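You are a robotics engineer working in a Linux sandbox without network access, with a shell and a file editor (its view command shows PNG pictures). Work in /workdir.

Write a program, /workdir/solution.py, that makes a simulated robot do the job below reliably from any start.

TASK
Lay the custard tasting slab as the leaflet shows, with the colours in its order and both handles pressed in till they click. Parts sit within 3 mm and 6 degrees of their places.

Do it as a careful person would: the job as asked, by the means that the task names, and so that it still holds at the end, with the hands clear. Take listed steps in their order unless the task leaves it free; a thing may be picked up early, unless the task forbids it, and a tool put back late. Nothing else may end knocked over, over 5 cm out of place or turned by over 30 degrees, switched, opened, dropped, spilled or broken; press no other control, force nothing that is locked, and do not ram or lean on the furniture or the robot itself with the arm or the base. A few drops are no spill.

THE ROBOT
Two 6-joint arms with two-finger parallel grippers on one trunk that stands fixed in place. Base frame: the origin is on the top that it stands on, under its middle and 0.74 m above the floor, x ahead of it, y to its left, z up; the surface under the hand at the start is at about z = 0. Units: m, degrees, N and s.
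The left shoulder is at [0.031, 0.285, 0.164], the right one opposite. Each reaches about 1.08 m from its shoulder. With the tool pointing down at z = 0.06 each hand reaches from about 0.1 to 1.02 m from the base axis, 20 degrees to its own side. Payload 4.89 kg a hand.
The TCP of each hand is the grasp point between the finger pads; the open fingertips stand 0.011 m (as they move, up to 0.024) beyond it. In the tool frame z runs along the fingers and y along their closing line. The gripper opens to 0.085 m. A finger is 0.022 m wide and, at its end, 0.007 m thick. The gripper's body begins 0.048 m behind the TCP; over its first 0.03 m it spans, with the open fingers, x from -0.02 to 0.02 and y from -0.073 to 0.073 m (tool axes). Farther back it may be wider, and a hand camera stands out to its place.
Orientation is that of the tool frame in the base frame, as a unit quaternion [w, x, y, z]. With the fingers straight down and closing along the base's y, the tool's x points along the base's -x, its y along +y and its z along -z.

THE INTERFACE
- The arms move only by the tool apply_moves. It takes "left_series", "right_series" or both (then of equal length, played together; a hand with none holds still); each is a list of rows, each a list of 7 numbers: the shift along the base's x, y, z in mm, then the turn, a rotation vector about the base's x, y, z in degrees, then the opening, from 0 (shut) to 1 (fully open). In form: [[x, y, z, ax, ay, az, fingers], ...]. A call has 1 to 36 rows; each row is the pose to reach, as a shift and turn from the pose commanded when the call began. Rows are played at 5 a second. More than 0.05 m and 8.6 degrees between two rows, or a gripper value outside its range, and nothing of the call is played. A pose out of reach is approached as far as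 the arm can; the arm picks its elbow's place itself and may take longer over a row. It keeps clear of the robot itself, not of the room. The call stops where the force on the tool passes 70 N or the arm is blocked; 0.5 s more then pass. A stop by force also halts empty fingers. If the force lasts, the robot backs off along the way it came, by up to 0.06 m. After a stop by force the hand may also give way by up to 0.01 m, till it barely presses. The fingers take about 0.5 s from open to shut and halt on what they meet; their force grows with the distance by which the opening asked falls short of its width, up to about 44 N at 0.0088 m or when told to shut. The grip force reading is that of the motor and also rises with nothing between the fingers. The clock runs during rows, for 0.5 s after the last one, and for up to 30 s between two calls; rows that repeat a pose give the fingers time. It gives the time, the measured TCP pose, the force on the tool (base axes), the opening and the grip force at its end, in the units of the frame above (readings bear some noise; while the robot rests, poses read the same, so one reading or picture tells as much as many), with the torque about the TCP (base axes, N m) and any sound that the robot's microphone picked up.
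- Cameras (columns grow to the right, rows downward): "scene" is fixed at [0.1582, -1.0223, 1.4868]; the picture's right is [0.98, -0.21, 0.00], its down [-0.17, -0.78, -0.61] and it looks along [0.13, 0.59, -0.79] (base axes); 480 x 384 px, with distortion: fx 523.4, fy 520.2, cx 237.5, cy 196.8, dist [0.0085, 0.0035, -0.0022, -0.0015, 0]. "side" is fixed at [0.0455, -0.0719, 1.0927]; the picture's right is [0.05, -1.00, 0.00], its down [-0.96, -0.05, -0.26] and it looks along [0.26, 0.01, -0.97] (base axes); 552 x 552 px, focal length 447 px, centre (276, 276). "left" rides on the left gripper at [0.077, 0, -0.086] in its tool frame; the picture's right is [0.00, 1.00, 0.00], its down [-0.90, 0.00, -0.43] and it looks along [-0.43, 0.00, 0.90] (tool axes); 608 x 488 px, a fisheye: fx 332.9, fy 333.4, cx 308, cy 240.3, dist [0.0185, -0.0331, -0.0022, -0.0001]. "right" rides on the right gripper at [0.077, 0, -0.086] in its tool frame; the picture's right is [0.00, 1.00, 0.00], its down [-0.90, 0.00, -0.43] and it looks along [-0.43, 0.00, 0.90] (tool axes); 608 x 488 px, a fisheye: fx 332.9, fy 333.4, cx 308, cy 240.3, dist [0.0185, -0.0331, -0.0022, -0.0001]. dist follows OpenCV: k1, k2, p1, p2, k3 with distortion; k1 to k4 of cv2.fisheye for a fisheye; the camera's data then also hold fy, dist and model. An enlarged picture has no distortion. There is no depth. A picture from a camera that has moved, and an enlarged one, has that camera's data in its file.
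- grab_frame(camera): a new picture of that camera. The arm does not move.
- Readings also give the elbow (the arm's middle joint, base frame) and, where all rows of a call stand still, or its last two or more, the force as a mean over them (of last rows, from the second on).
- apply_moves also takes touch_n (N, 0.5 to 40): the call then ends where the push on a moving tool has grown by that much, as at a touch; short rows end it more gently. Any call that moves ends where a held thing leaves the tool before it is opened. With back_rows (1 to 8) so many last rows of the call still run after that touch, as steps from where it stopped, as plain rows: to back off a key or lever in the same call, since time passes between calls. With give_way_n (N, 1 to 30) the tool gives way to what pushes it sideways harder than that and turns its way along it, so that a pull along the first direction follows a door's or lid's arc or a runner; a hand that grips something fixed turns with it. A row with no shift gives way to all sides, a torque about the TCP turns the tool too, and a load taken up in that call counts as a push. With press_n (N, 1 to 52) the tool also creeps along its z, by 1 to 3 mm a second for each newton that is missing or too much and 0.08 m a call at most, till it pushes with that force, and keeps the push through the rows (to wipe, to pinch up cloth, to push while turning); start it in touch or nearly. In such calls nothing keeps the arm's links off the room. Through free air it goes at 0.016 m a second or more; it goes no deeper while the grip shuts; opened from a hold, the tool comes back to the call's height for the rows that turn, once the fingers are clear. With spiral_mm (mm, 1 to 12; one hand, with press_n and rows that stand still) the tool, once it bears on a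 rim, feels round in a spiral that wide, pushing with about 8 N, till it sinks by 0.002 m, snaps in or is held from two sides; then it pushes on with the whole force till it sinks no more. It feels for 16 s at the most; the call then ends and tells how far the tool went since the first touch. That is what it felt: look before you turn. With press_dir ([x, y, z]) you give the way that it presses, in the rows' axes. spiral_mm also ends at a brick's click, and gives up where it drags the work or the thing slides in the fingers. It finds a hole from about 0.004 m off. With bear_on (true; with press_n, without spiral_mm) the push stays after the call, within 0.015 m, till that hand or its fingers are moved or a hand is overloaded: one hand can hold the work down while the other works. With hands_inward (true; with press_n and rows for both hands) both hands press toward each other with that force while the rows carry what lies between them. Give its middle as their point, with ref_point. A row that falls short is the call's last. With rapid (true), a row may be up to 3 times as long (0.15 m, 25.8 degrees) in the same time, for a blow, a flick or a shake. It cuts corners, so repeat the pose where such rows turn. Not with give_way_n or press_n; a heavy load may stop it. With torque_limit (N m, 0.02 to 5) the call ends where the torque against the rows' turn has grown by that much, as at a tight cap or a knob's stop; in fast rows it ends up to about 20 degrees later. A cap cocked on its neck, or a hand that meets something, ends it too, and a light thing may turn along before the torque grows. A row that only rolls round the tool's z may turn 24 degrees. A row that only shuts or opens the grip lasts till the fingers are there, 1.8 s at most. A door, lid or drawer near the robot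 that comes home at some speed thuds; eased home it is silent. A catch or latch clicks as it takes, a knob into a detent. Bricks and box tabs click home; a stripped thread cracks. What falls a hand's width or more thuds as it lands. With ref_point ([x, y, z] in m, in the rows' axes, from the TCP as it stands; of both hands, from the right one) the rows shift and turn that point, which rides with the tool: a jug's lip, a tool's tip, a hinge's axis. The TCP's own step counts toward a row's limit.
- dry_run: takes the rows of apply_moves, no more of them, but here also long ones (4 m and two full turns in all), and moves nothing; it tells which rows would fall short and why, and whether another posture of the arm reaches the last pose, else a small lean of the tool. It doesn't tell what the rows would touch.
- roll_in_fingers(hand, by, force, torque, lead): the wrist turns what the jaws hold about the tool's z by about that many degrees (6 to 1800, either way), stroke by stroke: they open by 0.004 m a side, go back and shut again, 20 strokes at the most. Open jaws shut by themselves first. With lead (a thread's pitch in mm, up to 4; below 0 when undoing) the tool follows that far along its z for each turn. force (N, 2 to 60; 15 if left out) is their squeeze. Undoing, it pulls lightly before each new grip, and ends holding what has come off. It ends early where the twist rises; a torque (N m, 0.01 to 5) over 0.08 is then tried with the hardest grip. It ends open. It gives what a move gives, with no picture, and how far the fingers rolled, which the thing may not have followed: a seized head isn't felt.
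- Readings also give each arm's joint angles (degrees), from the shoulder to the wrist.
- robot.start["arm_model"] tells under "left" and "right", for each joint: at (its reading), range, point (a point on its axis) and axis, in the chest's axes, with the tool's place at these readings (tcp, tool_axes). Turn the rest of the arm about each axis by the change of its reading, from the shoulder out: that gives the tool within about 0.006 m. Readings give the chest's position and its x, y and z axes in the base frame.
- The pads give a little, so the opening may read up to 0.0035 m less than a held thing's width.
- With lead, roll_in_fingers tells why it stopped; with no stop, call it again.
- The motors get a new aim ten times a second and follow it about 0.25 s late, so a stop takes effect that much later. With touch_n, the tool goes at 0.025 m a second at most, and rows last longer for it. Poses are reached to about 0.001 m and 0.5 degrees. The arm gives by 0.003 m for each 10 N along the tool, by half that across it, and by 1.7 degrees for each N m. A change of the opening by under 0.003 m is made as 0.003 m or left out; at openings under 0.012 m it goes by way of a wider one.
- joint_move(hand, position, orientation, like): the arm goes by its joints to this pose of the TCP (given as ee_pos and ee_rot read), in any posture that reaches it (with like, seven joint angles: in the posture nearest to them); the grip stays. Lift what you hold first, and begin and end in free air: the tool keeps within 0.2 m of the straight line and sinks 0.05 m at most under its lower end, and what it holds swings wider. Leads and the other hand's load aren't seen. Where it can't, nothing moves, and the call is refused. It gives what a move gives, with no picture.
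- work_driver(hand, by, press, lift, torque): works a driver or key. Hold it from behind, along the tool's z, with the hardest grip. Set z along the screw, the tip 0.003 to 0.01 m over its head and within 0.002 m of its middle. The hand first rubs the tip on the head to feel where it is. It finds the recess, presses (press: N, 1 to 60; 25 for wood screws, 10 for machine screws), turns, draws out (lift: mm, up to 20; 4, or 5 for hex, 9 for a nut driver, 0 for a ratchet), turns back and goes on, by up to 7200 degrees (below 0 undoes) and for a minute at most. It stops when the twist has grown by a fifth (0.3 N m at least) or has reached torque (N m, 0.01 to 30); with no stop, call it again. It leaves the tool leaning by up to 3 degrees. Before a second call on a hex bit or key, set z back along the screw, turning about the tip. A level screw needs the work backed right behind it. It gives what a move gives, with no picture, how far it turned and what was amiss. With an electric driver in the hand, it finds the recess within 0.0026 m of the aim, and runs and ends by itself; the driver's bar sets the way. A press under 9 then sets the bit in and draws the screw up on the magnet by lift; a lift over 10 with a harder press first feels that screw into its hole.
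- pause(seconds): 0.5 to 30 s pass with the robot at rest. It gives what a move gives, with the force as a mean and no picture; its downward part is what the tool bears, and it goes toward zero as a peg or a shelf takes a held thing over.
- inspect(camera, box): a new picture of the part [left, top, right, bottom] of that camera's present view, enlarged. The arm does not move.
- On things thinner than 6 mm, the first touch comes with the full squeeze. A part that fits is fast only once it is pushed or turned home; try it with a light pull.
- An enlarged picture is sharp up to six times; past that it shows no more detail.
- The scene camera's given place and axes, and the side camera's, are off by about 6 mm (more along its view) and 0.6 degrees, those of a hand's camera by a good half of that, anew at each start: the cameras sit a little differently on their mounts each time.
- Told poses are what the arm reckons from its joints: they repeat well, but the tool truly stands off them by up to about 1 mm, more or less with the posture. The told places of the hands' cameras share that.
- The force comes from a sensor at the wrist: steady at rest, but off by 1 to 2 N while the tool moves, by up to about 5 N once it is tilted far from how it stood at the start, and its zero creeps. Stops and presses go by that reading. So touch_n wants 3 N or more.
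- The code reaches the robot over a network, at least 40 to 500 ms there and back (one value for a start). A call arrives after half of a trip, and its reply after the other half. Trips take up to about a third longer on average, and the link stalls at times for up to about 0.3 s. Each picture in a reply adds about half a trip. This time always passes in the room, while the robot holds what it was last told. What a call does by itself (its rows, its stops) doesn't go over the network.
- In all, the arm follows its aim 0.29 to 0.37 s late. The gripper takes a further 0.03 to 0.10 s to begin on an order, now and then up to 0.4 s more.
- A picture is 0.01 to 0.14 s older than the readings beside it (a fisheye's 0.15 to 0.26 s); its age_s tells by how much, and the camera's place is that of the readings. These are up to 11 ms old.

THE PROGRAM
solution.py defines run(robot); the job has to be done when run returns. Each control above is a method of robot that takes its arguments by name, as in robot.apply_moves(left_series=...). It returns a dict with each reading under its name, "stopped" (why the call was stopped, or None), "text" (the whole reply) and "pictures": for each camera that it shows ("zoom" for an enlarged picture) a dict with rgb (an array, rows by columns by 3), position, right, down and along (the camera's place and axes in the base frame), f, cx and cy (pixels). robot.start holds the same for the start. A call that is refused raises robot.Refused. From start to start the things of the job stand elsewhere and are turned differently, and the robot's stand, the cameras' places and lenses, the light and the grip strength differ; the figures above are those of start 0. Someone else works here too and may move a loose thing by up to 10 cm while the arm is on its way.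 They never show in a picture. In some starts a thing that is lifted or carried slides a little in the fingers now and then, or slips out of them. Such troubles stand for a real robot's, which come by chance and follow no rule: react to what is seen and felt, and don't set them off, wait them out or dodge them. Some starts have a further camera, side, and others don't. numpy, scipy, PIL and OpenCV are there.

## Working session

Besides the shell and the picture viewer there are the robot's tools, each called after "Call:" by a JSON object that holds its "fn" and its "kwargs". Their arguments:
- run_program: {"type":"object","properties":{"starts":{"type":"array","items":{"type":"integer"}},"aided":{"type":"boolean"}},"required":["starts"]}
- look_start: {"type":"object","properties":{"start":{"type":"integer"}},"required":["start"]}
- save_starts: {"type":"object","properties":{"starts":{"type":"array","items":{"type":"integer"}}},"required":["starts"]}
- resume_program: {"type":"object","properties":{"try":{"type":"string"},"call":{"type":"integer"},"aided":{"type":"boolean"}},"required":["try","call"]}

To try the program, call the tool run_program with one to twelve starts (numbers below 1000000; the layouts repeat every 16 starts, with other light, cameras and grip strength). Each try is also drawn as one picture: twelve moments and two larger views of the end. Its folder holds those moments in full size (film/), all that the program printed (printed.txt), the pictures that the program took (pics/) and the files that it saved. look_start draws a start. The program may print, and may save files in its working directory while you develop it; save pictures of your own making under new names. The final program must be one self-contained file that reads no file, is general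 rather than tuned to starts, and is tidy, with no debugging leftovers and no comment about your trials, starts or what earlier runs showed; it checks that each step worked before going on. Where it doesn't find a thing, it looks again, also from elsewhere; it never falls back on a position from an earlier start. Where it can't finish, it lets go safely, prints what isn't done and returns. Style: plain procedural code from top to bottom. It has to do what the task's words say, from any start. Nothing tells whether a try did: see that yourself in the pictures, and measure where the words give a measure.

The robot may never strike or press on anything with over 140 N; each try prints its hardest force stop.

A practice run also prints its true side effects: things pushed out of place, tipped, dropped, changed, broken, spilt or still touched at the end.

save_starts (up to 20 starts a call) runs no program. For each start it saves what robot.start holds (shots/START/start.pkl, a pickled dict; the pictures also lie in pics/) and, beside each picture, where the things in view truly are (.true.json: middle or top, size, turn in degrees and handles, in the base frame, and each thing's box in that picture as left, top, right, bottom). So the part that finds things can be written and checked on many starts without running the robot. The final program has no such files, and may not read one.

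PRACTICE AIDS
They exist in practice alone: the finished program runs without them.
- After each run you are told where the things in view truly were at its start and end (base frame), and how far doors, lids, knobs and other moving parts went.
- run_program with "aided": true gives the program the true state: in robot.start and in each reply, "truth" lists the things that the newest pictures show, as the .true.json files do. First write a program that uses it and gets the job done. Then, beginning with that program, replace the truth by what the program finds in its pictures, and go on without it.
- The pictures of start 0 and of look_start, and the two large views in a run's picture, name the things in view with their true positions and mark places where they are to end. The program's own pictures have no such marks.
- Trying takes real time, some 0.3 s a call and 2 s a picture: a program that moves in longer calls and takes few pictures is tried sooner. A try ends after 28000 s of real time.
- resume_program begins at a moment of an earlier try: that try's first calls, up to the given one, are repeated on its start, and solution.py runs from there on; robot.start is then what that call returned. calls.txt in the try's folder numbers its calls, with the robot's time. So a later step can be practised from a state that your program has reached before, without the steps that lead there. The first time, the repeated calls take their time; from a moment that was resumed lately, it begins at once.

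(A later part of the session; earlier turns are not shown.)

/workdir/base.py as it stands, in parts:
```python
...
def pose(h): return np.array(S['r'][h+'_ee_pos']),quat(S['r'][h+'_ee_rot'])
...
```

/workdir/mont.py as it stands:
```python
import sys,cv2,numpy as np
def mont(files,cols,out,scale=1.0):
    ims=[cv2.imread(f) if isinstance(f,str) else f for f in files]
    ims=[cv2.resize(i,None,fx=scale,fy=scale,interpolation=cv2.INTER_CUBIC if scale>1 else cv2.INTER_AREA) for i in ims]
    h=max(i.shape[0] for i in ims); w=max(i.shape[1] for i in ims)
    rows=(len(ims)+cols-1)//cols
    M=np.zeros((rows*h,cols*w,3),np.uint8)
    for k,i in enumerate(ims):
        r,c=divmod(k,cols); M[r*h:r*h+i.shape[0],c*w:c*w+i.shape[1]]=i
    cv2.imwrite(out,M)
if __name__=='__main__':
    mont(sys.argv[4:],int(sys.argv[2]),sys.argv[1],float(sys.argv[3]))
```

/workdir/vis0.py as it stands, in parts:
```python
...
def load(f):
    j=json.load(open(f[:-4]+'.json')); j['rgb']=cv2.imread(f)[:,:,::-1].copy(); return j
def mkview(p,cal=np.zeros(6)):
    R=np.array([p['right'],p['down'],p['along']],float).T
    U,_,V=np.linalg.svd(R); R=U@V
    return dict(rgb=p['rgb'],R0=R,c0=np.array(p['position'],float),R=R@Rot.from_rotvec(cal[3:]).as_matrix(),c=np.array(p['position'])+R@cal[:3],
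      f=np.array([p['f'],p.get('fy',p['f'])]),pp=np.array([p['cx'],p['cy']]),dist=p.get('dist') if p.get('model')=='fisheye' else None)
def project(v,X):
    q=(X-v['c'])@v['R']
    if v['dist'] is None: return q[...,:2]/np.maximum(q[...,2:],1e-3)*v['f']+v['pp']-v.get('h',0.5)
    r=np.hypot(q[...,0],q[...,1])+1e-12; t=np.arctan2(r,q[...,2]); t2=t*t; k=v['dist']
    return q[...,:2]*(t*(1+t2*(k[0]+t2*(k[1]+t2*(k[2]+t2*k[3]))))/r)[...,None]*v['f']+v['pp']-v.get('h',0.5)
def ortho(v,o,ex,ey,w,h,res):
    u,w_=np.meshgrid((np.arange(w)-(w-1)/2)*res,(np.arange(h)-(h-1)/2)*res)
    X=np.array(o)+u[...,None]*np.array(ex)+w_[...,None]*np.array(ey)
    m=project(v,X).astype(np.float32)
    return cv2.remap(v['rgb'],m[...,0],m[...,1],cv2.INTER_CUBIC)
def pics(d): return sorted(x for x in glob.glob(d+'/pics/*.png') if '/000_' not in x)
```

View /workdir/v/a.png

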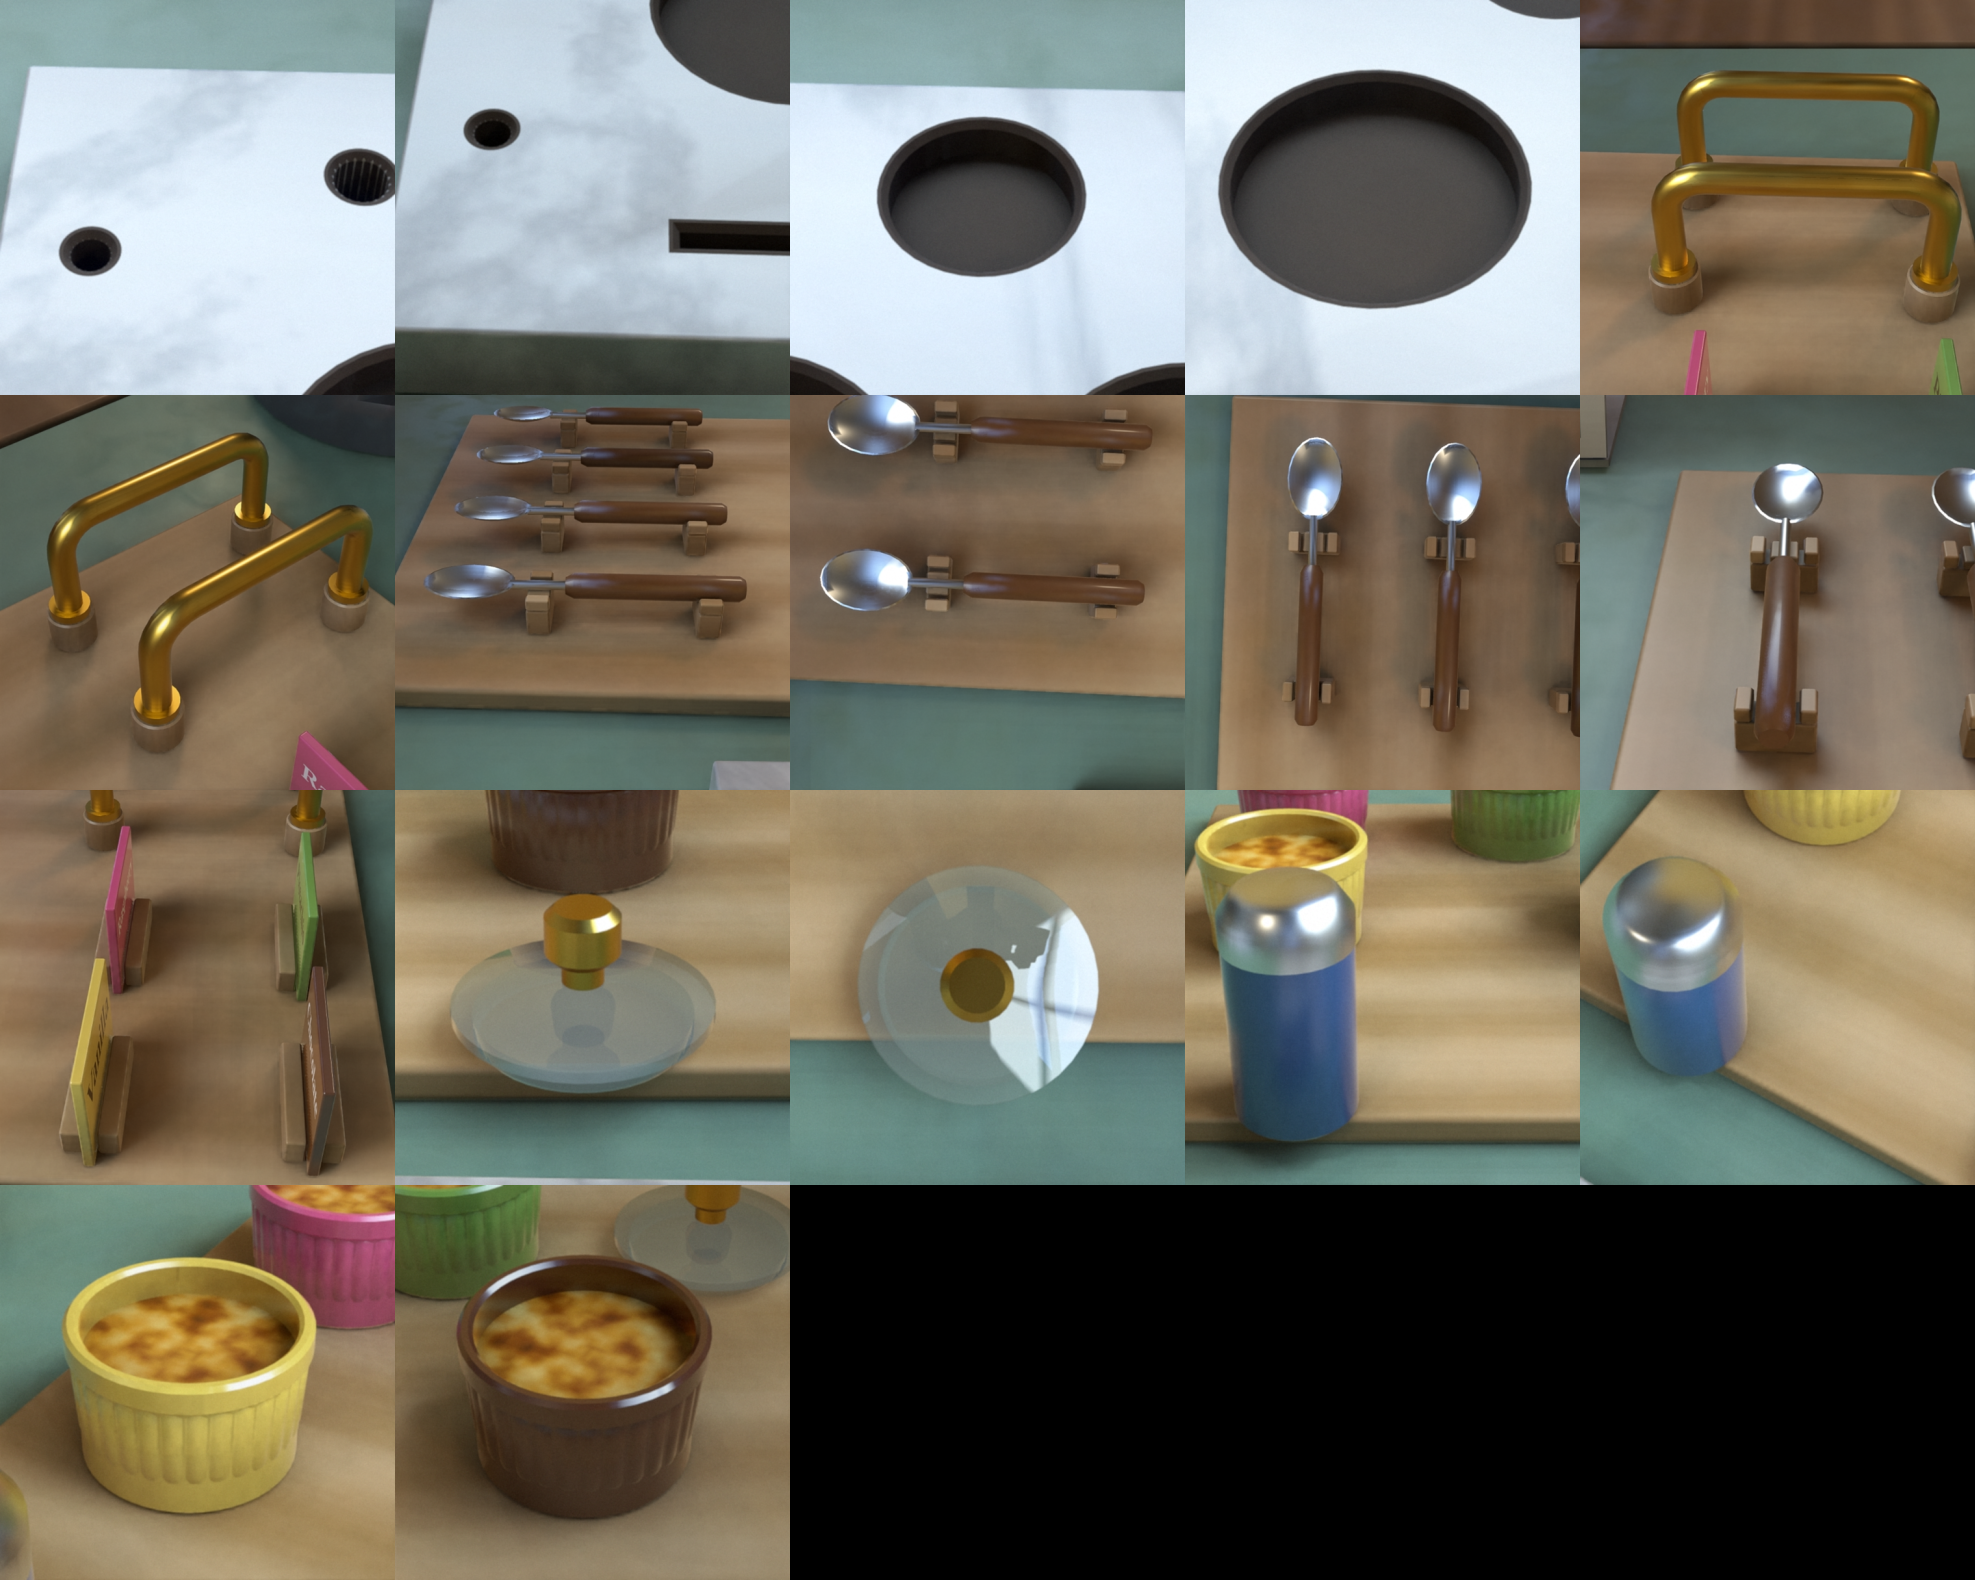

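View /workdir/v/b.png

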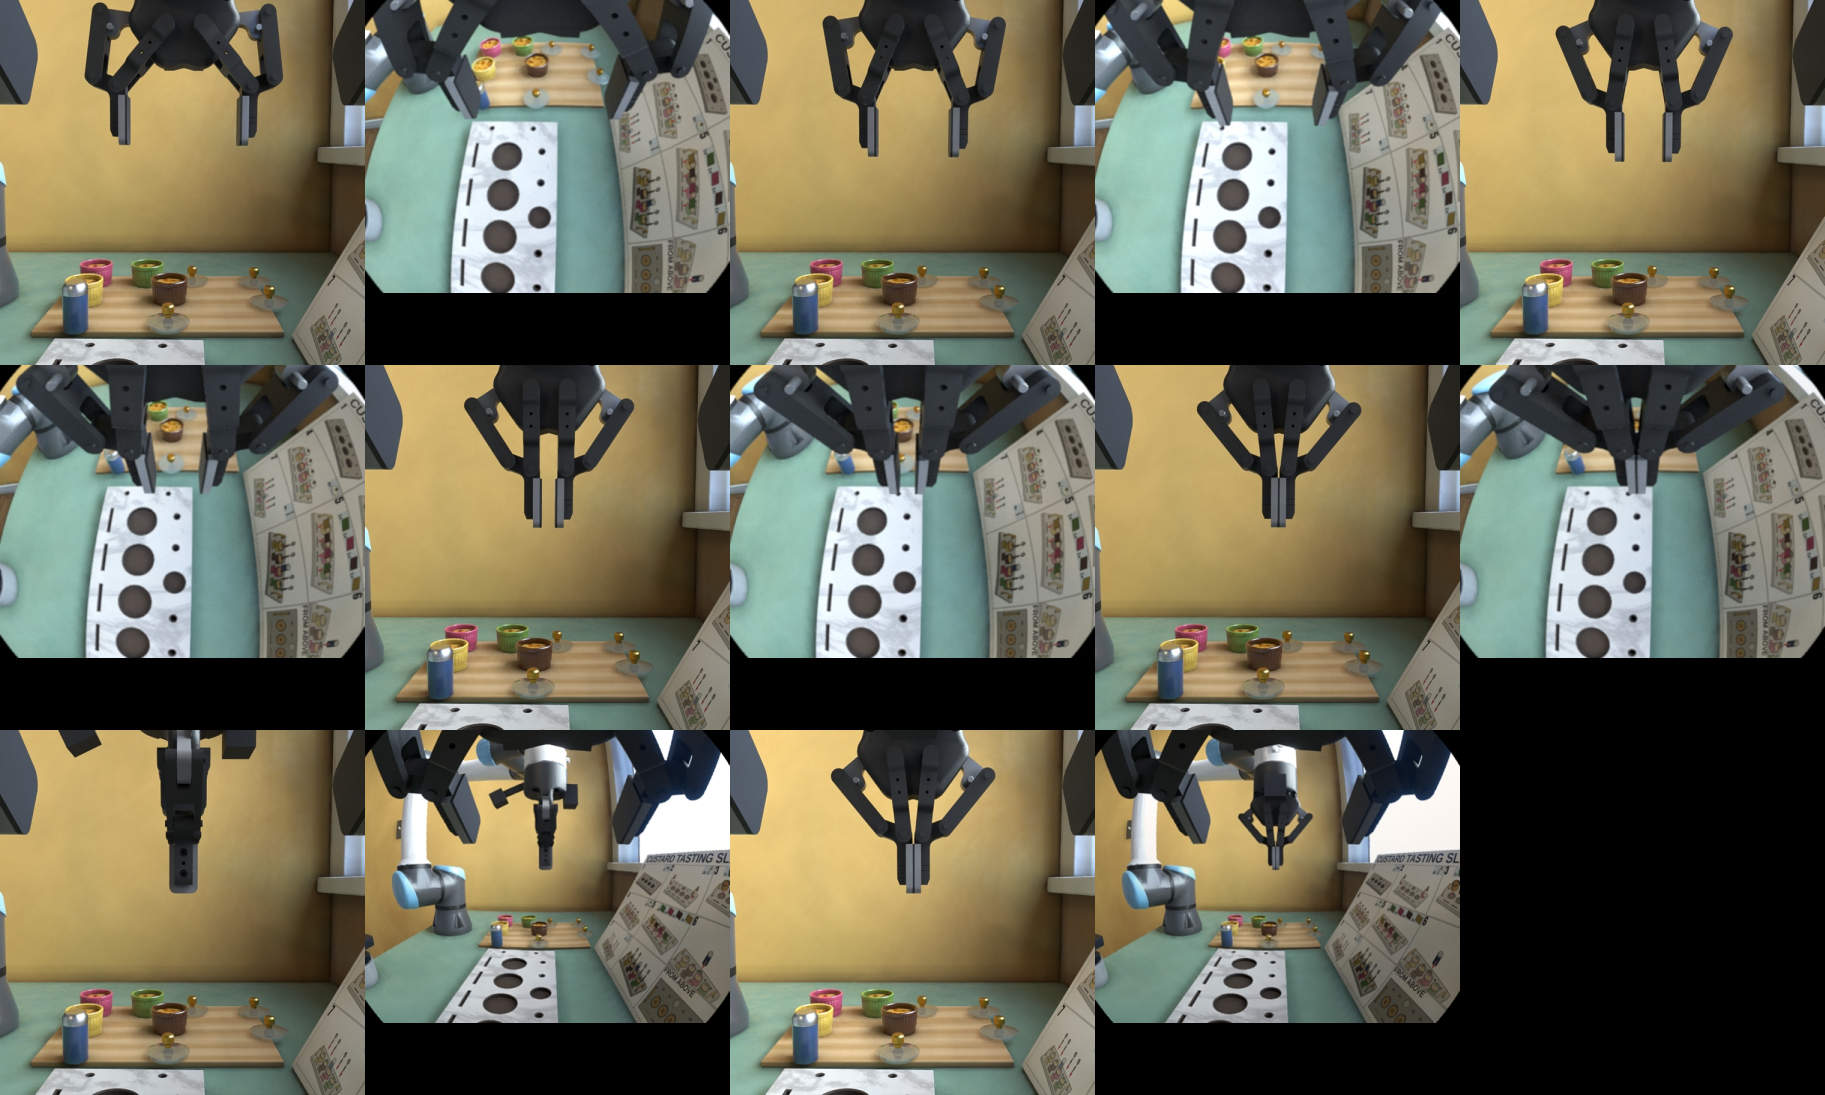

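```bash
cd /workdir; cat > cal0.py <<'E'
from vis0 import *
from scipy.optimize import least_squares
from scipy.ndimage import map_coordinates, gaussian_filter
F=pics('runs/007_start16')
def Rz(a): return np.array([[np.cos(a),-np.sin(a),0],[np.sin(a),np.cos(a),0],[0,0,1]])
# slab frame: x along length (to the right seen from the slots), y to the back
def outline(g):
    pots_y,pitch,pr,sy,sl,sw,sp_y,sp1,sp2,spr,sh_y,shr,hx,hy0,hy1,hr=g
    P=[];N=[]
    def circ(x,y,r,n):
        a=np.arange(n)*2*np.pi/n; d=np.c_[np.cos(a),np.sin(a),0*a]; P.append([x,y,0]+r*d); N.append(d)
    def rect(x,y,l,w,sg=1,n=8,m=1):
        for s in(-1,1):
            for t in np.linspace(-.8,.8,n): P.append([[x+t*l/2,y+s*w/2,0]]); N.append([[0,s*sg,0]])
            for t in (np.linspace(-.8,.8,m) if m>1 else [0]): P.append([[x+s*l/2,y+t*w/2,0]]); N.append([[s*sg,0,0]])
    for k in(-1.5,-.5,.5,1.5): circ(k*pitch,pots_y,pr,24); rect(k*pitch,sy,sl,sw)
    for x in(-sp2,-sp1,sp1,sp2): circ(x,sp_y,spr,12)
    circ(0,sh_y,shr,20)
    for x in(-hx,hx):
        for y in(hy0,hy1): circ(x,y,hr,12)
    rect(0,0,.356,.170,-1,12,6)
    return np.vstack(P),np.vstack(N)
g=np.array([-.006,.072,.0285,-.066,.050,.007,.058,.055,.11,.007,.058,.018,.162,-.045,.045,.005])
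v=mkview(load(F[1])); o=ortho(v,[0.334,0.055,0.022],Rz(np.radians(-91))[:,0],Rz(np.radians(-91))[:,1],760,400,0.0005)
n,l,st,ce=cv2.connectedComponentsWithStats((o[:,:,1]<120).astype(np.uint8))
for s,c in zip(st,ce):
    if 100<s[4]<15000: print(((c-[379.5,199.5])*.5).round(1),s[2:4]*.5)
E
python3 cal0.py
```

```text
[ 11.5 -88.9] [323.   14.5]
[188.2 -68.7] [ 4.5 20.5]
[101.  -64.5] [46.  6.]
[ 32.  -63.8] [45.5  5.5]
[-104.3  -62.4] [46.  6.]
[-36.  -63.1] [46.   5.5]
[157.1 -41.5] [8.5 8. ]
[-160.2  -38.3] [7.5 7.5]
[188.7  -0.6] [ 4.  74.5]
[101.5  -5.7] [53.  53.5]
[-35.6  -4.4] [52.5 53. ]
[33.2 -5. ] [53.5 52.5]
[-104.    -3.6] [53. 52.]
[157.8  36.7] [9.  8.5]
[-159.5   39.9] [8. 8.]
[-0.6 56. ] [34.5 34. ]
[-135.2   77.9] [76.5 54.5]
[56.3 55.4] [12. 12.]
[120.8  79.4] [70. 51.]
[-57.4  56.5] [11. 12.]
[189.2  62.4] [ 3.  26.5]
```

```bash
cd /workdir; sed -i '/^g=np.array/,$d' cal0.py; cat >> cal0.py <<'E'
g=np.array([-.0047,.0685,.0265,-.0635,.046,.006,.056,.057,.114,.006,.056,.017,.1587,-.039,.039,.004])
def recal(v,cal): v['R']=v['R0']@Rot.from_rotvec(cal[3:]).as_matrix(); v['c']=v['c0']+v['R0']@cal[:3]
def place(P,s): return P@Rz(s[2]).T+[s[0],s[1],s[3]]
if __name__=='__main__':
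  for H in (0.5,0.0):
    V=[(0,mkview(load(F[i]))) for i in list(range(0,16))]+[(1,mkview(load(F[i]))) for i in range(20,30)]
    for _,v in V: v['g']=gaussian_filter(v['rgb'].astype(float).mean(2),0.8); v['h']=H
    x=np.r_[np.zeros(12),0.334,0.055,np.radians(-91),0.022,g]
    for it,K in enumerate((.006,.004,.003,.002,.001,.001)):
        P,N=outline(x[16:]); obs=[]
        for h,v in V:
            recal(v,x[6*h:6*h+6]); X=place(P,x[12:16]); Nw=N@Rz(x[14]).T
            u=project(v,X); t=project(v,X+1e-4*np.cross([0,0,1],Nw))-u; n=np.c_[t[:,1],-t[:,0]]; n/=np.linalg.norm(n,axis=1)[:,None]
            d=project(v,X+1e-4*Nw)-u; n*=np.sign((d*n).sum(1))[:,None]; sc=np.abs((d*n).sum(1))/1e-4
            k=max(2,K*np.median(sc)); s=np.linspace(-k,k,41)
            q=u[:,None]+s[None,:,None]*n[:,None]; I=map_coordinates(v['g'],[q[...,1],q[...,0]],order=1,cval=np.nan)
            G=np.gradient(I,axis=1)/(s[1]-s[0]); ok=np.isfinite(G).all(1); G[~ok]=0; j=G.argmax(1); r=np.arange(len(j))
            ok&=(j>0)&(j<40)&(G[r,j]>8)&(I[:,-1]>130); j=j.clip(1,39)
            W=np.clip(G-0.6*G[r,j][:,None],0,None)*(abs(np.arange(41)-j[:,None])<15); so=(W*s).sum(1)/(W.sum(1)+1e-9)
            if v['dist'] is not None: ok&=u[:,1]<280
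            obs.append((ok,u+so[:,None]*n,n,sc))
        def res(x,split=False):
            P,_=outline(x[16:]); X=place(P,x[12:16]); o=[]
            for (h,v),(ok,u,n,sc) in zip(V,obs):
                recal(v,x[6*h:6*h+6]); o.append((((project(v,X)-u)*n).sum(1)/sc*1000)[ok])
            return o if split else np.concatenate(o+[(x[15:16]-.022)*1e4])
        x=least_squares(res,x,loss='cauchy',f_scale=K*300,x_scale=1e-3).x
    print(H,np.round(x[:3]*1e3,2),np.degrees(x[3:6]).round(2),np.round(x[6:9]*1e3,2),np.degrees(x[9:12]).round(2),x[12:16].round(4),np.degrees(x[14]))
    print((x[16:]*1e3).round(2)); print([(len(r),round(float(np.median(abs(r))),2)) for r in res(x,True)])
    np.save(f'cal16_{H}.npy',x)
E
python3 cal0.py
```

```text
0.5 [-2.14  0.6  -7.69] [ 0.08  0.07 -0.28] [-2.71 -1.59  1.46] [ 0.07  0.55 -0.09] [ 0.3337  0.0548 -1.593   0.0229] -91.27432800932826
[ -4.21  70.17  27.64 -64.3   48.13   6.61  58.07  58.25 115.42   6.29
  57.98  18.12 162.45 -40.18  40.03   4.75]
[(297, 0.08), (228, 0.37), (262, 0.16), (190, 0.21), (257, 0.06), (192, 0.28), (296, 0.08), (235, 0.34), (289, 0.29), (210, 0.23), (81, 0.19), (53, 0.15), (97, 0.28), (71, 0.18), (45, 0.13), (52, 0.21), (299, 0.38), (219, 0.33), (70, 0.75), (75, 0.99), (251, 0.33), (190, 0.2), (280, 0.39), (221, 0.35), (169, 0.6), (197, 0.93)]
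0.0 [-2.12  0.45 -7.59] [-0.02  0.13 -0.28] [-2.45 -1.6   1.62] [-0.    0.58 -0.11] [ 0.3337  0.0548 -1.5928  0.0228] -91.26289027370552
[ -4.22  70.17  27.64 -64.32  48.16   6.62  58.08  58.27 115.4    6.29
  57.98  18.13 162.42 -40.22  39.98   4.77]
[(296, 0.09), (227, 0.46), (262, 0.2), (190, 0.26), (257, 0.07), (192, 0.35), (296, 0.09), (232, 0.41), (285, 0.35), (210, 0.24), (88, 0.21), (53, 0.18), (94, 0.27), (71, 0.21), (43, 0.13), (51, 0.18), (299, 0.37), (220, 0.37), (85, 0.81), (80, 1.07), (245, 0.34), (190, 0.21), (284, 0.41), (222, 0.34), (173, 0.63), (197, 0.93)]
```

```bash
cd /workdir; cat > cal1.py <<'E'
from cal0 import *
x=np.load('cal16_0.5.npy'); P,N=outline(x[16:])
for i in list(range(0,16))+list(range(20,30)):
    h=int(i>=20); v=mkview(load(F[i])); v['g']=gaussian_filter(v['rgb'].astype(float).mean(2),0.8); recal(v,x[6*h:6*h+6])
    y=np.r_[x[12:16],0]
    for K in (.003,.002,.001,.001):
        X=place(P,y); Nw=N@Rz(y[2]).T
        u=project(v,X); t=project(v,X+1e-4*np.cross([0,0,1],Nw))-u; n=np.c_[t[:,1],-t[:,0]]; n/=np.linalg.norm(n,axis=1)[:,None]
        d=project(v,X+1e-4*Nw)-u; n*=np.sign((d*n).sum(1))[:,None]; sc=np.abs((d*n).sum(1))/1e-4
        k=max(3,K*np.median(sc)); s=np.linspace(-k,k,41)
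        q=u[:,None]+s[None,:,None]*n[:,None]; I=map_coordinates(v['g'],[q[...,1],q[...,0]],order=1,cval=np.nan)
        G=np.gradient(I,axis=1)/(s[1]-s[0]); ok=np.isfinite(G).all(1); G[~ok]=0; j=G.argmax(1); r=np.arange(len(j))
        ok&=(j>0)&(j<40)&(G[r,j]>8)&(I[:,-1]>130); j=j.clip(1,39)
        W=np.clip(G-0.6*G[r,j][:,None],0,None)*(abs(np.arange(41)-j[:,None])<15); so=(W*s).sum(1)/(W.sum(1)+1e-9)
        U=u+so[:,None]*n
        f=lambda y:(((project(v,place(P,y))-U)*n).sum(1)/sc*1000+y[4]/sc*1000)[ok]
        y=least_squares(f,y,loss='cauchy',f_scale=K*200,x_scale=1e-3).x
    print(i,F[i][-12:-4],((y-np.r_[x[12:16],0])*[1e3,1e3,57.3,1e3,1]).round(2),ok.sum(),np.median(abs(f(y))).round(2),v['c'].round(3))
E
python3 cal1.py
```

```text
0 005_zoom [-0.01  0.09 -0.01 -0.03 -0.05] 298 0.04 [0.324 0.052 0.33 ]
1 006_left [-0.34 -0.27 -0.01 -0.47 -0.29] 300 0.12 [0.324 0.052 0.33 ]
2 010_zoom [-0.2   0.09 -0.01 -0.1   0.1 ] 262 0.04 [0.335 0.046 0.291]
3 011_left [ 0.21 -0.09 -0.02 -0.33 -0.24] 316 0.1 [0.335 0.046 0.291]
4 015_zoom [-0.05  0.    0.    0.09  0.09] 256 0.05 [0.332 0.063 0.29 ]
5 016_left [-0.3   0.3  -0.01 -0.27 -0.25] 315 0.09 [0.332 0.063 0.29 ]
6 019_zoom [-0.03  0.06 -0.02 -0.    0.02] 297 0.06 [0.212 0.053 0.261]
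7 020_left [-0.13 -0.31 -0.01 -0.4  -0.34] 303 0.13 [0.212 0.053 0.261]
8 024_zoom [-0.36  0.18 -0.02 -0.04  0.06] 289 0.05 [0.366 0.028 0.297]
9 025_left [ 0.14  0.09 -0.01 -0.44 -0.25] 310 0.09 [0.366 0.028 0.297]
10 030_zoom [-0.06 -0.47 -0.02  0.08  1.63] 89 0.07 [0.389 0.167 0.23 ]
11 033_zoom [ 0.33 -0.23  0.04  0.39  1.35] 53 0.04 [0.281 0.168 0.23 ]
12 035_zoom [-0.1  -0.13 -0.   -0.19  1.46] 98 0.03 [0.391 0.052 0.23 ]
13 038_zoom [0.3  0.16 0.   0.37 1.23] 71 0.03 [0.3   0.053 0.231]
14 040_zoom [-0.13  0.28  0.07  0.5   1.34] 52 0.06 [ 0.39  -0.063  0.231]
15 043_zoom [ 0.2   0.18 -0.03  0.58  1.31] 52 0.04 [ 0.28  -0.063  0.231]
20 057_zoom [ 0.31 -0.74  0.05  0.43  0.29] 305 0.16 [0.321 0.051 0.32 ]
21 58_right [ 0.07 -1.04 -0.01  0.12 -0.04] 306 0.2 [0.321 0.051 0.32 ]
22 062_zoom [ 1.9  -1.05  0.01  0.42  0.41] 253 0.09 [0.338 0.044 0.279]
23 63_right [ 2.19 -1.36 -0.    0.3   0.05] 320 0.12 [0.338 0.044 0.279]
24 067_zoom [ 0.41 -0.1  -0.03  0.16  0.43] 254 0.07 [0.331 0.065 0.28 ]
25 68_right [ 0.12  0.2  -0.02  0.2   0.04] 320 0.14 [0.331 0.065 0.28 ]
26 071_zoom [ 0.21 -0.75  0.05  0.1   0.36] 288 0.15 [0.215 0.052 0.252]
27 72_right [ 0.2  -1.03  0.04 -0.46 -0.05] 304 0.2 [0.215 0.052 0.252]
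28 076_zoom [ 1.26  0.14  0.01 -0.1   0.34] 284 0.12 [0.363 0.094 0.294]
29 77_right [ 1.24  0.48  0.02 -0.26  0.03] 307 0.14 [0.363 0.094 0.294]
```

```bash
cd /workdir
cat > cal2.py <<'E'
from cal0 import *
g=np.array([-4,70,28,-64,48.5,7,58,58,115,6.5,58,18.25,162,-40,40,5])*1e-3
P,N=outline(g)
def calib(idx,x):
    V=[mkview(load(F[i])) for i in idx]
    for v in V: v['g']=gaussian_filter(((v['rgb']/255.)**2.2).mean(2),0.8)
    for K in (.004,.003,.002,.001,.001):
        obs=[]
        for v in V:
            recal(v,x[:6]); X=place(P,x[6:10]); Nw=N@Rz(x[8]).T
            u=project(v,X); t=project(v,X+1e-4*np.cross([0,0,1],Nw))-u; n=np.c_[t[:,1],-t[:,0]]; n/=np.linalg.norm(n,axis=1)[:,None]
            d=project(v,X+1e-4*Nw)-u; n*=np.sign((d*n).sum(1))[:,None]; sc=np.abs((d*n).sum(1))/1e-4
            k=max(3,K*np.median(sc)); s=np.linspace(-k,k,41)
            q=u[:,None]+s[None,:,None]*n[:,None]; I=map_coordinates(v['g'],[q[...,1],q[...,0]],order=1,cval=np.nan)
            G=np.gradient(I,axis=1)/(s[1]-s[0]); ok=np.isfinite(G).all(1); G[~ok]=0; j=G.argmax(1); r=np.arange(len(j))
            ok&=(j>0)&(j<40)&(G[r,j]>.03); j=j.clip(1,39)
            W=np.clip(G-0.6*G[r,j][:,None],0,None)*(abs(np.arange(41)-j[:,None])<15); so=(W*s).sum(1)/(W.sum(1)+1e-9)
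            obs.append((ok,u+so[:,None]*n,n,sc))
        def res(x,split=False):
            X=place(P,x[6:10]); o=[]
            for v,(ok,u,n,sc) in zip(V,obs):
                recal(v,x[:6]); o.append(((((project(v,X)-u)*n).sum(1)+x[10])/sc*1000)[ok])
            return o if split else np.concatenate(o)
        x=least_squares(res,x,loss='cauchy',f_scale=K*300,x_scale=1e-3).x
    print(idx,(x[:3]*1e3).round(2),np.degrees(x[3:6]).round(2),(x[[6,7,9]]*1e3).round(2),np.degrees(x[8]).round(2),x[10].round(2),[round(float(np.median(abs(r))),2) for r in res(x,True)])
    return x
x0=np.load('cal16_0.5.npy')
if __name__=='__main__':
  for idx in ([0,2,4,6,8],[0,2,4,6],[2,4,6],[0,2,4],[0,2,4,6,8,10,11,12,13,14,15]): L=calib(idx,np.r_[x0[:6],x0[12:16],0])
  for idx in ([22,24,26],[20,22,24],[20,22,24,26],[20,22,24,26,28]): R=calib(idx,np.r_[x0[6:12],x0[12:16],0])
  np.save('cal16.npy',np.array([L,R]))
E
python3 cal2.py
cat > meas.py <<'E'
from vis0 import *
from mont import mont
F=pics('runs/007_start16'); C=np.load('cal16.npy')
def grid(v,o,ex,ey,w,h,res=0.000125):
    im=ortho(v,o,ex,ey,w,h,res)[:,:,::-1].copy(); im=(255*(im/255.)**0.8).astype(np.uint8); ov=im.copy()
    for k in range(-20,21):
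        d=k*0.005/res; c=(255,255,255) if k%2==0 else (120,120,120)
        cv2.line(ov,(int(w/2+d),0),(int(w/2+d),h),c,1); cv2.line(ov,(0,int(h/2+d)),(w,int(h/2+d)),c,1)
        if k%2==0: cv2.putText(im,str(k*5),(int(w/2+d)+2,12),0,.45,(0,255,255)); cv2.putText(im,str(-k*5),(2,int(h/2+d)-2),0,.45,(0,255,255))
    return cv2.addWeighted(im,.7,ov,.3,0)
def V(i): return mkview(load(F[i]),C[int(20<=i<37 or i in(43,45,47,49,51,53,54,55,56))][:6])
if __name__=='__main__':
    a=np.radians(-2); ex=np.array([np.cos(a),np.sin(a),0]); ey=np.array([-np.sin(a),np.cos(a),0])
    v=mkview(load(pics('runs/006_start15')[3]))
    mont([grid(V(33),[0.447,-0.201,0.024],ex,-ey,960,400),grid(V(32),[0.447,-0.201,0.024],ex,[0,0,-1],960,400),
      grid(V(30),[0.2530,-0.3150,0.040],ex,[0,0,-1],960,560),grid(mkview(load(pics('runs/006_start13')[3])),[0.325,-0.352,0.015],[1,0,0],[0,-1,0],960,560)],2,'v/a.png')
E
python3 meas.py
```

```text
[0, 2, 4, 6, 8] [-2.43  0.54 -7.22] [ 0.09  0.12 -0.23] [333.44  54.84  22.89] -91.33 0.11 [0.13, 0.12, 0.13, 0.13, 0.13]
[0, 2, 4, 6] [-2.24  0.58 -7.22] [ 0.09  0.08 -0.19] [333.48  54.81  22.87] -91.38 0.11 [0.12, 0.13, 0.14, 0.13]
[2, 4, 6] [-2.25  0.51 -7.33] [ 0.07  0.08 -0.19] [333.47  54.81  22.96] -91.38 0.13 [0.12, 0.13, 0.13]
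[0, 2, 4] [ -2.92   2.66 -61.01] [ 0.11  0.22 -3.78] [333.57  54.73  76.69] -87.78 0.11 [0.13, 0.13, 0.13]
[0, 2, 4, 6, 8, 10, 11, 12, 13, 14, 15] [-2.1   0.37 -7.15] [ 0.07  0.06 -0.24] [333.44  54.81  22.81] -91.33 0.13 [0.12, 0.12, 0.13, 0.13, 0.13, 0.2, 0.18, 0.16, 0.18, 0.17, 0.19]
[22, 24, 26] [ 0.49 -1.11  3.15] [ 0.09  0.01 -0.53] [334.74  54.25  21.96] -90.85 0.21 [0.12, 0.14, 0.14]
[20, 22, 24] [   1.25    4.14 -139.41] [ 0.12  0.03 -2.02] [334.08  54.27 164.63] -89.36 0.2 [0.13, 0.15, 0.12]
[20, 22, 24, 26] [ 0.59 -1.24  2.58] [ 0.03 -0.   -0.52] [334.66  54.26  22.46] -90.86 0.19 [0.16, 0.13, 0.16, 0.15]
[20, 22, 24, 26, 28] [ 0.67 -1.24  2.57] [ 0.03 -0.03 -0.52] [334.66  54.21  22.46] -90.86 0.18 [0.17, 0.15, 0.14, 0.16, 0.13]
```

View /workdir/v/a.png

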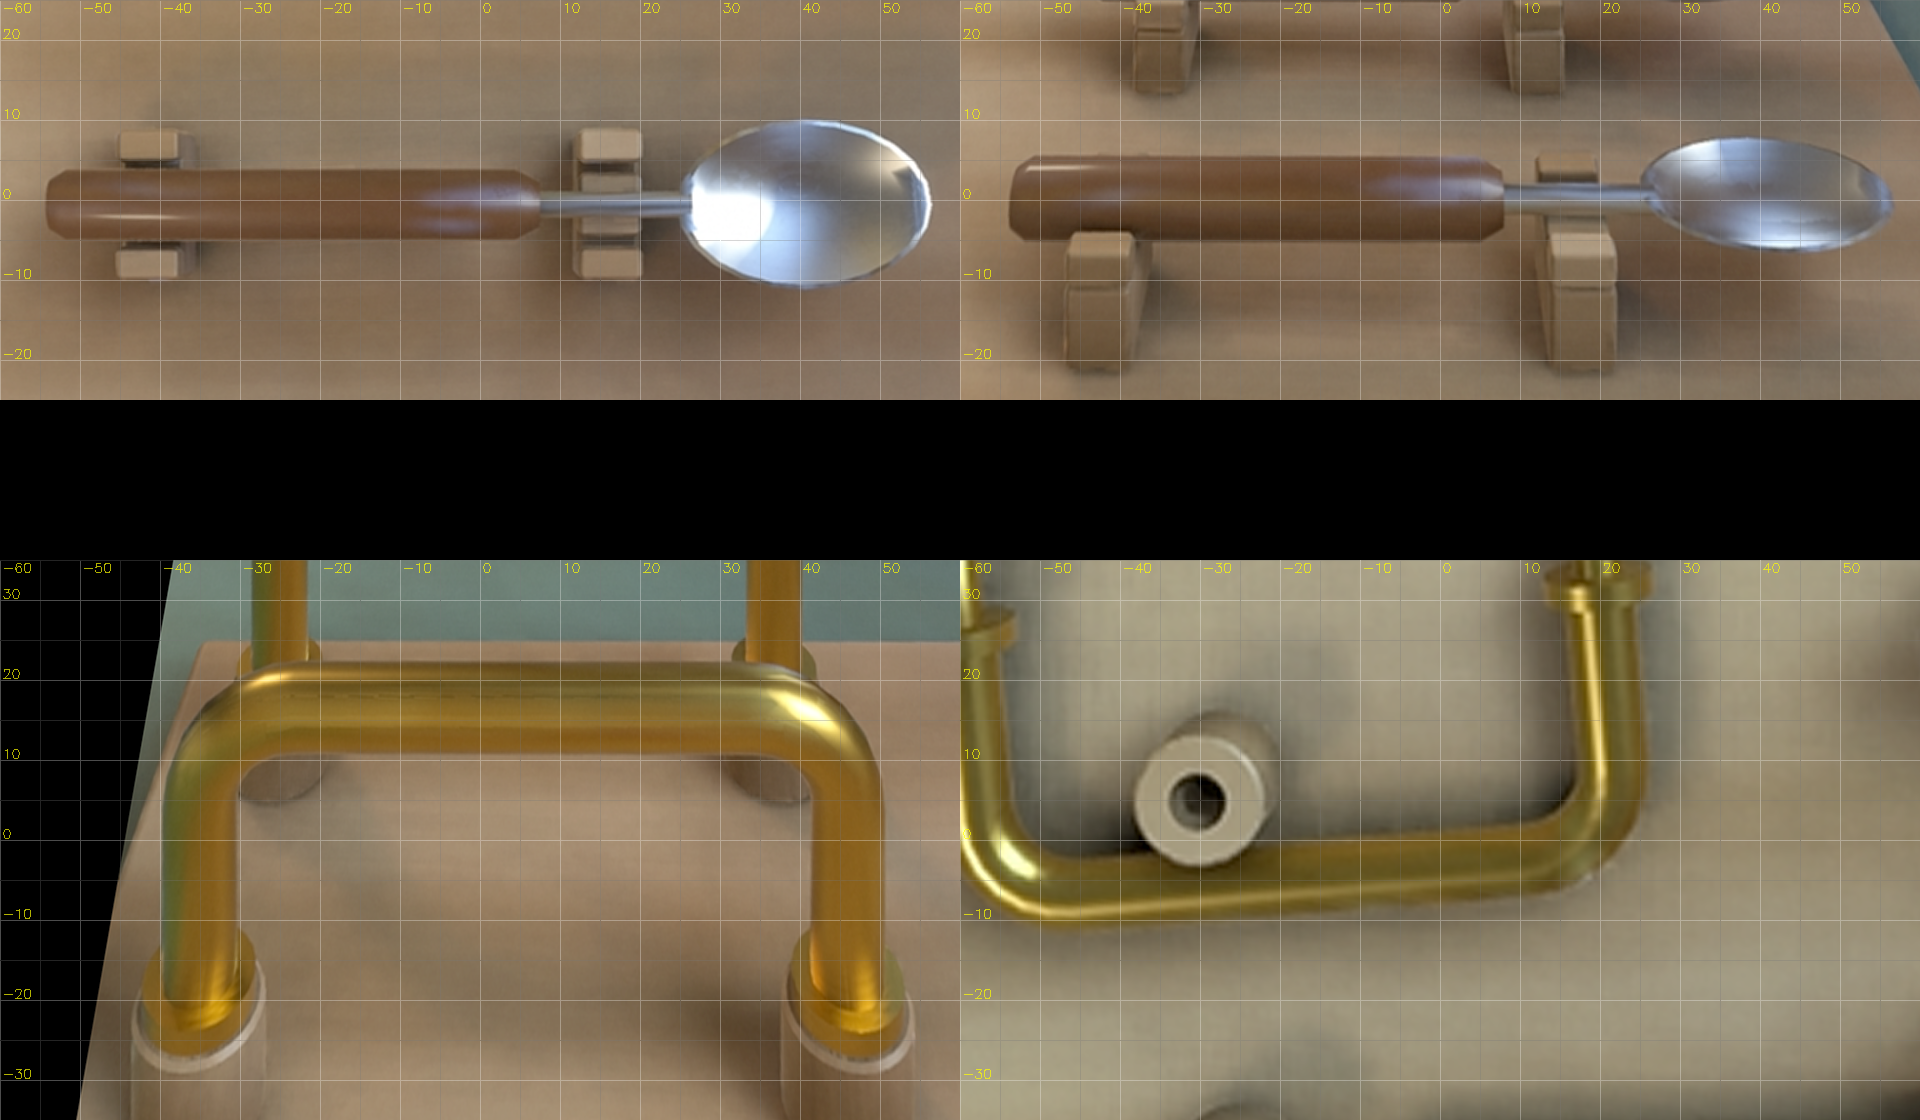

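```bash
cd /workdir; cat > meas2.py <<'E'
from meas import *
v=mkview(load(pics('runs/005_start7')[3]))
X=[1,0,0];Z=[0,0,-1]
ims=[grid(v,[0.345,-0.283,0.015],[0,1,0],[1,0,0],640,400,0.00016),
 grid(V(38),[0.381,0.296,0.015],X,[0,-1,0],640,400,0.00016),
 grid(V(37),[0.381,0.296,0.024],X,Z,640,400,0.00016),
 grid(V(39),[0.276,0.292,0.039],X,Z,640,560,0.00016),
 grid(V(42),[0.380,0.389,0.027],X,Z,640,560,0.00016),
 grid(V(36),[0.259,-0.183,0.018],X,Z,640,560,0.00016)]
mont(ims,3,'v/a.png')
def g2(v,ex):
    im=ortho(v,[0.4,0.1,0.25+0.05],ex,Z,480,480,0.0004)[:,:,::-1].copy(); im=(255*(im/255.)**0.6).astype(np.uint8)
    for k in range(-9,10):
        d=k*25; c=(0,255,255) if k%5==0 else (130,130,130)
        cv2.line(im,(240+d,0),(240+d,480),c,1); cv2.line(im,(0,240+d),(480,240+d),c,1)
    return im
mont([g2(V(i),X) for i in (43,47,51,53)],4,'v/b.png'); print(V(43)['c'])
E
python3 meas2.py
```

```text
[ 0.39952702 -0.23172489  0.23547153]
```

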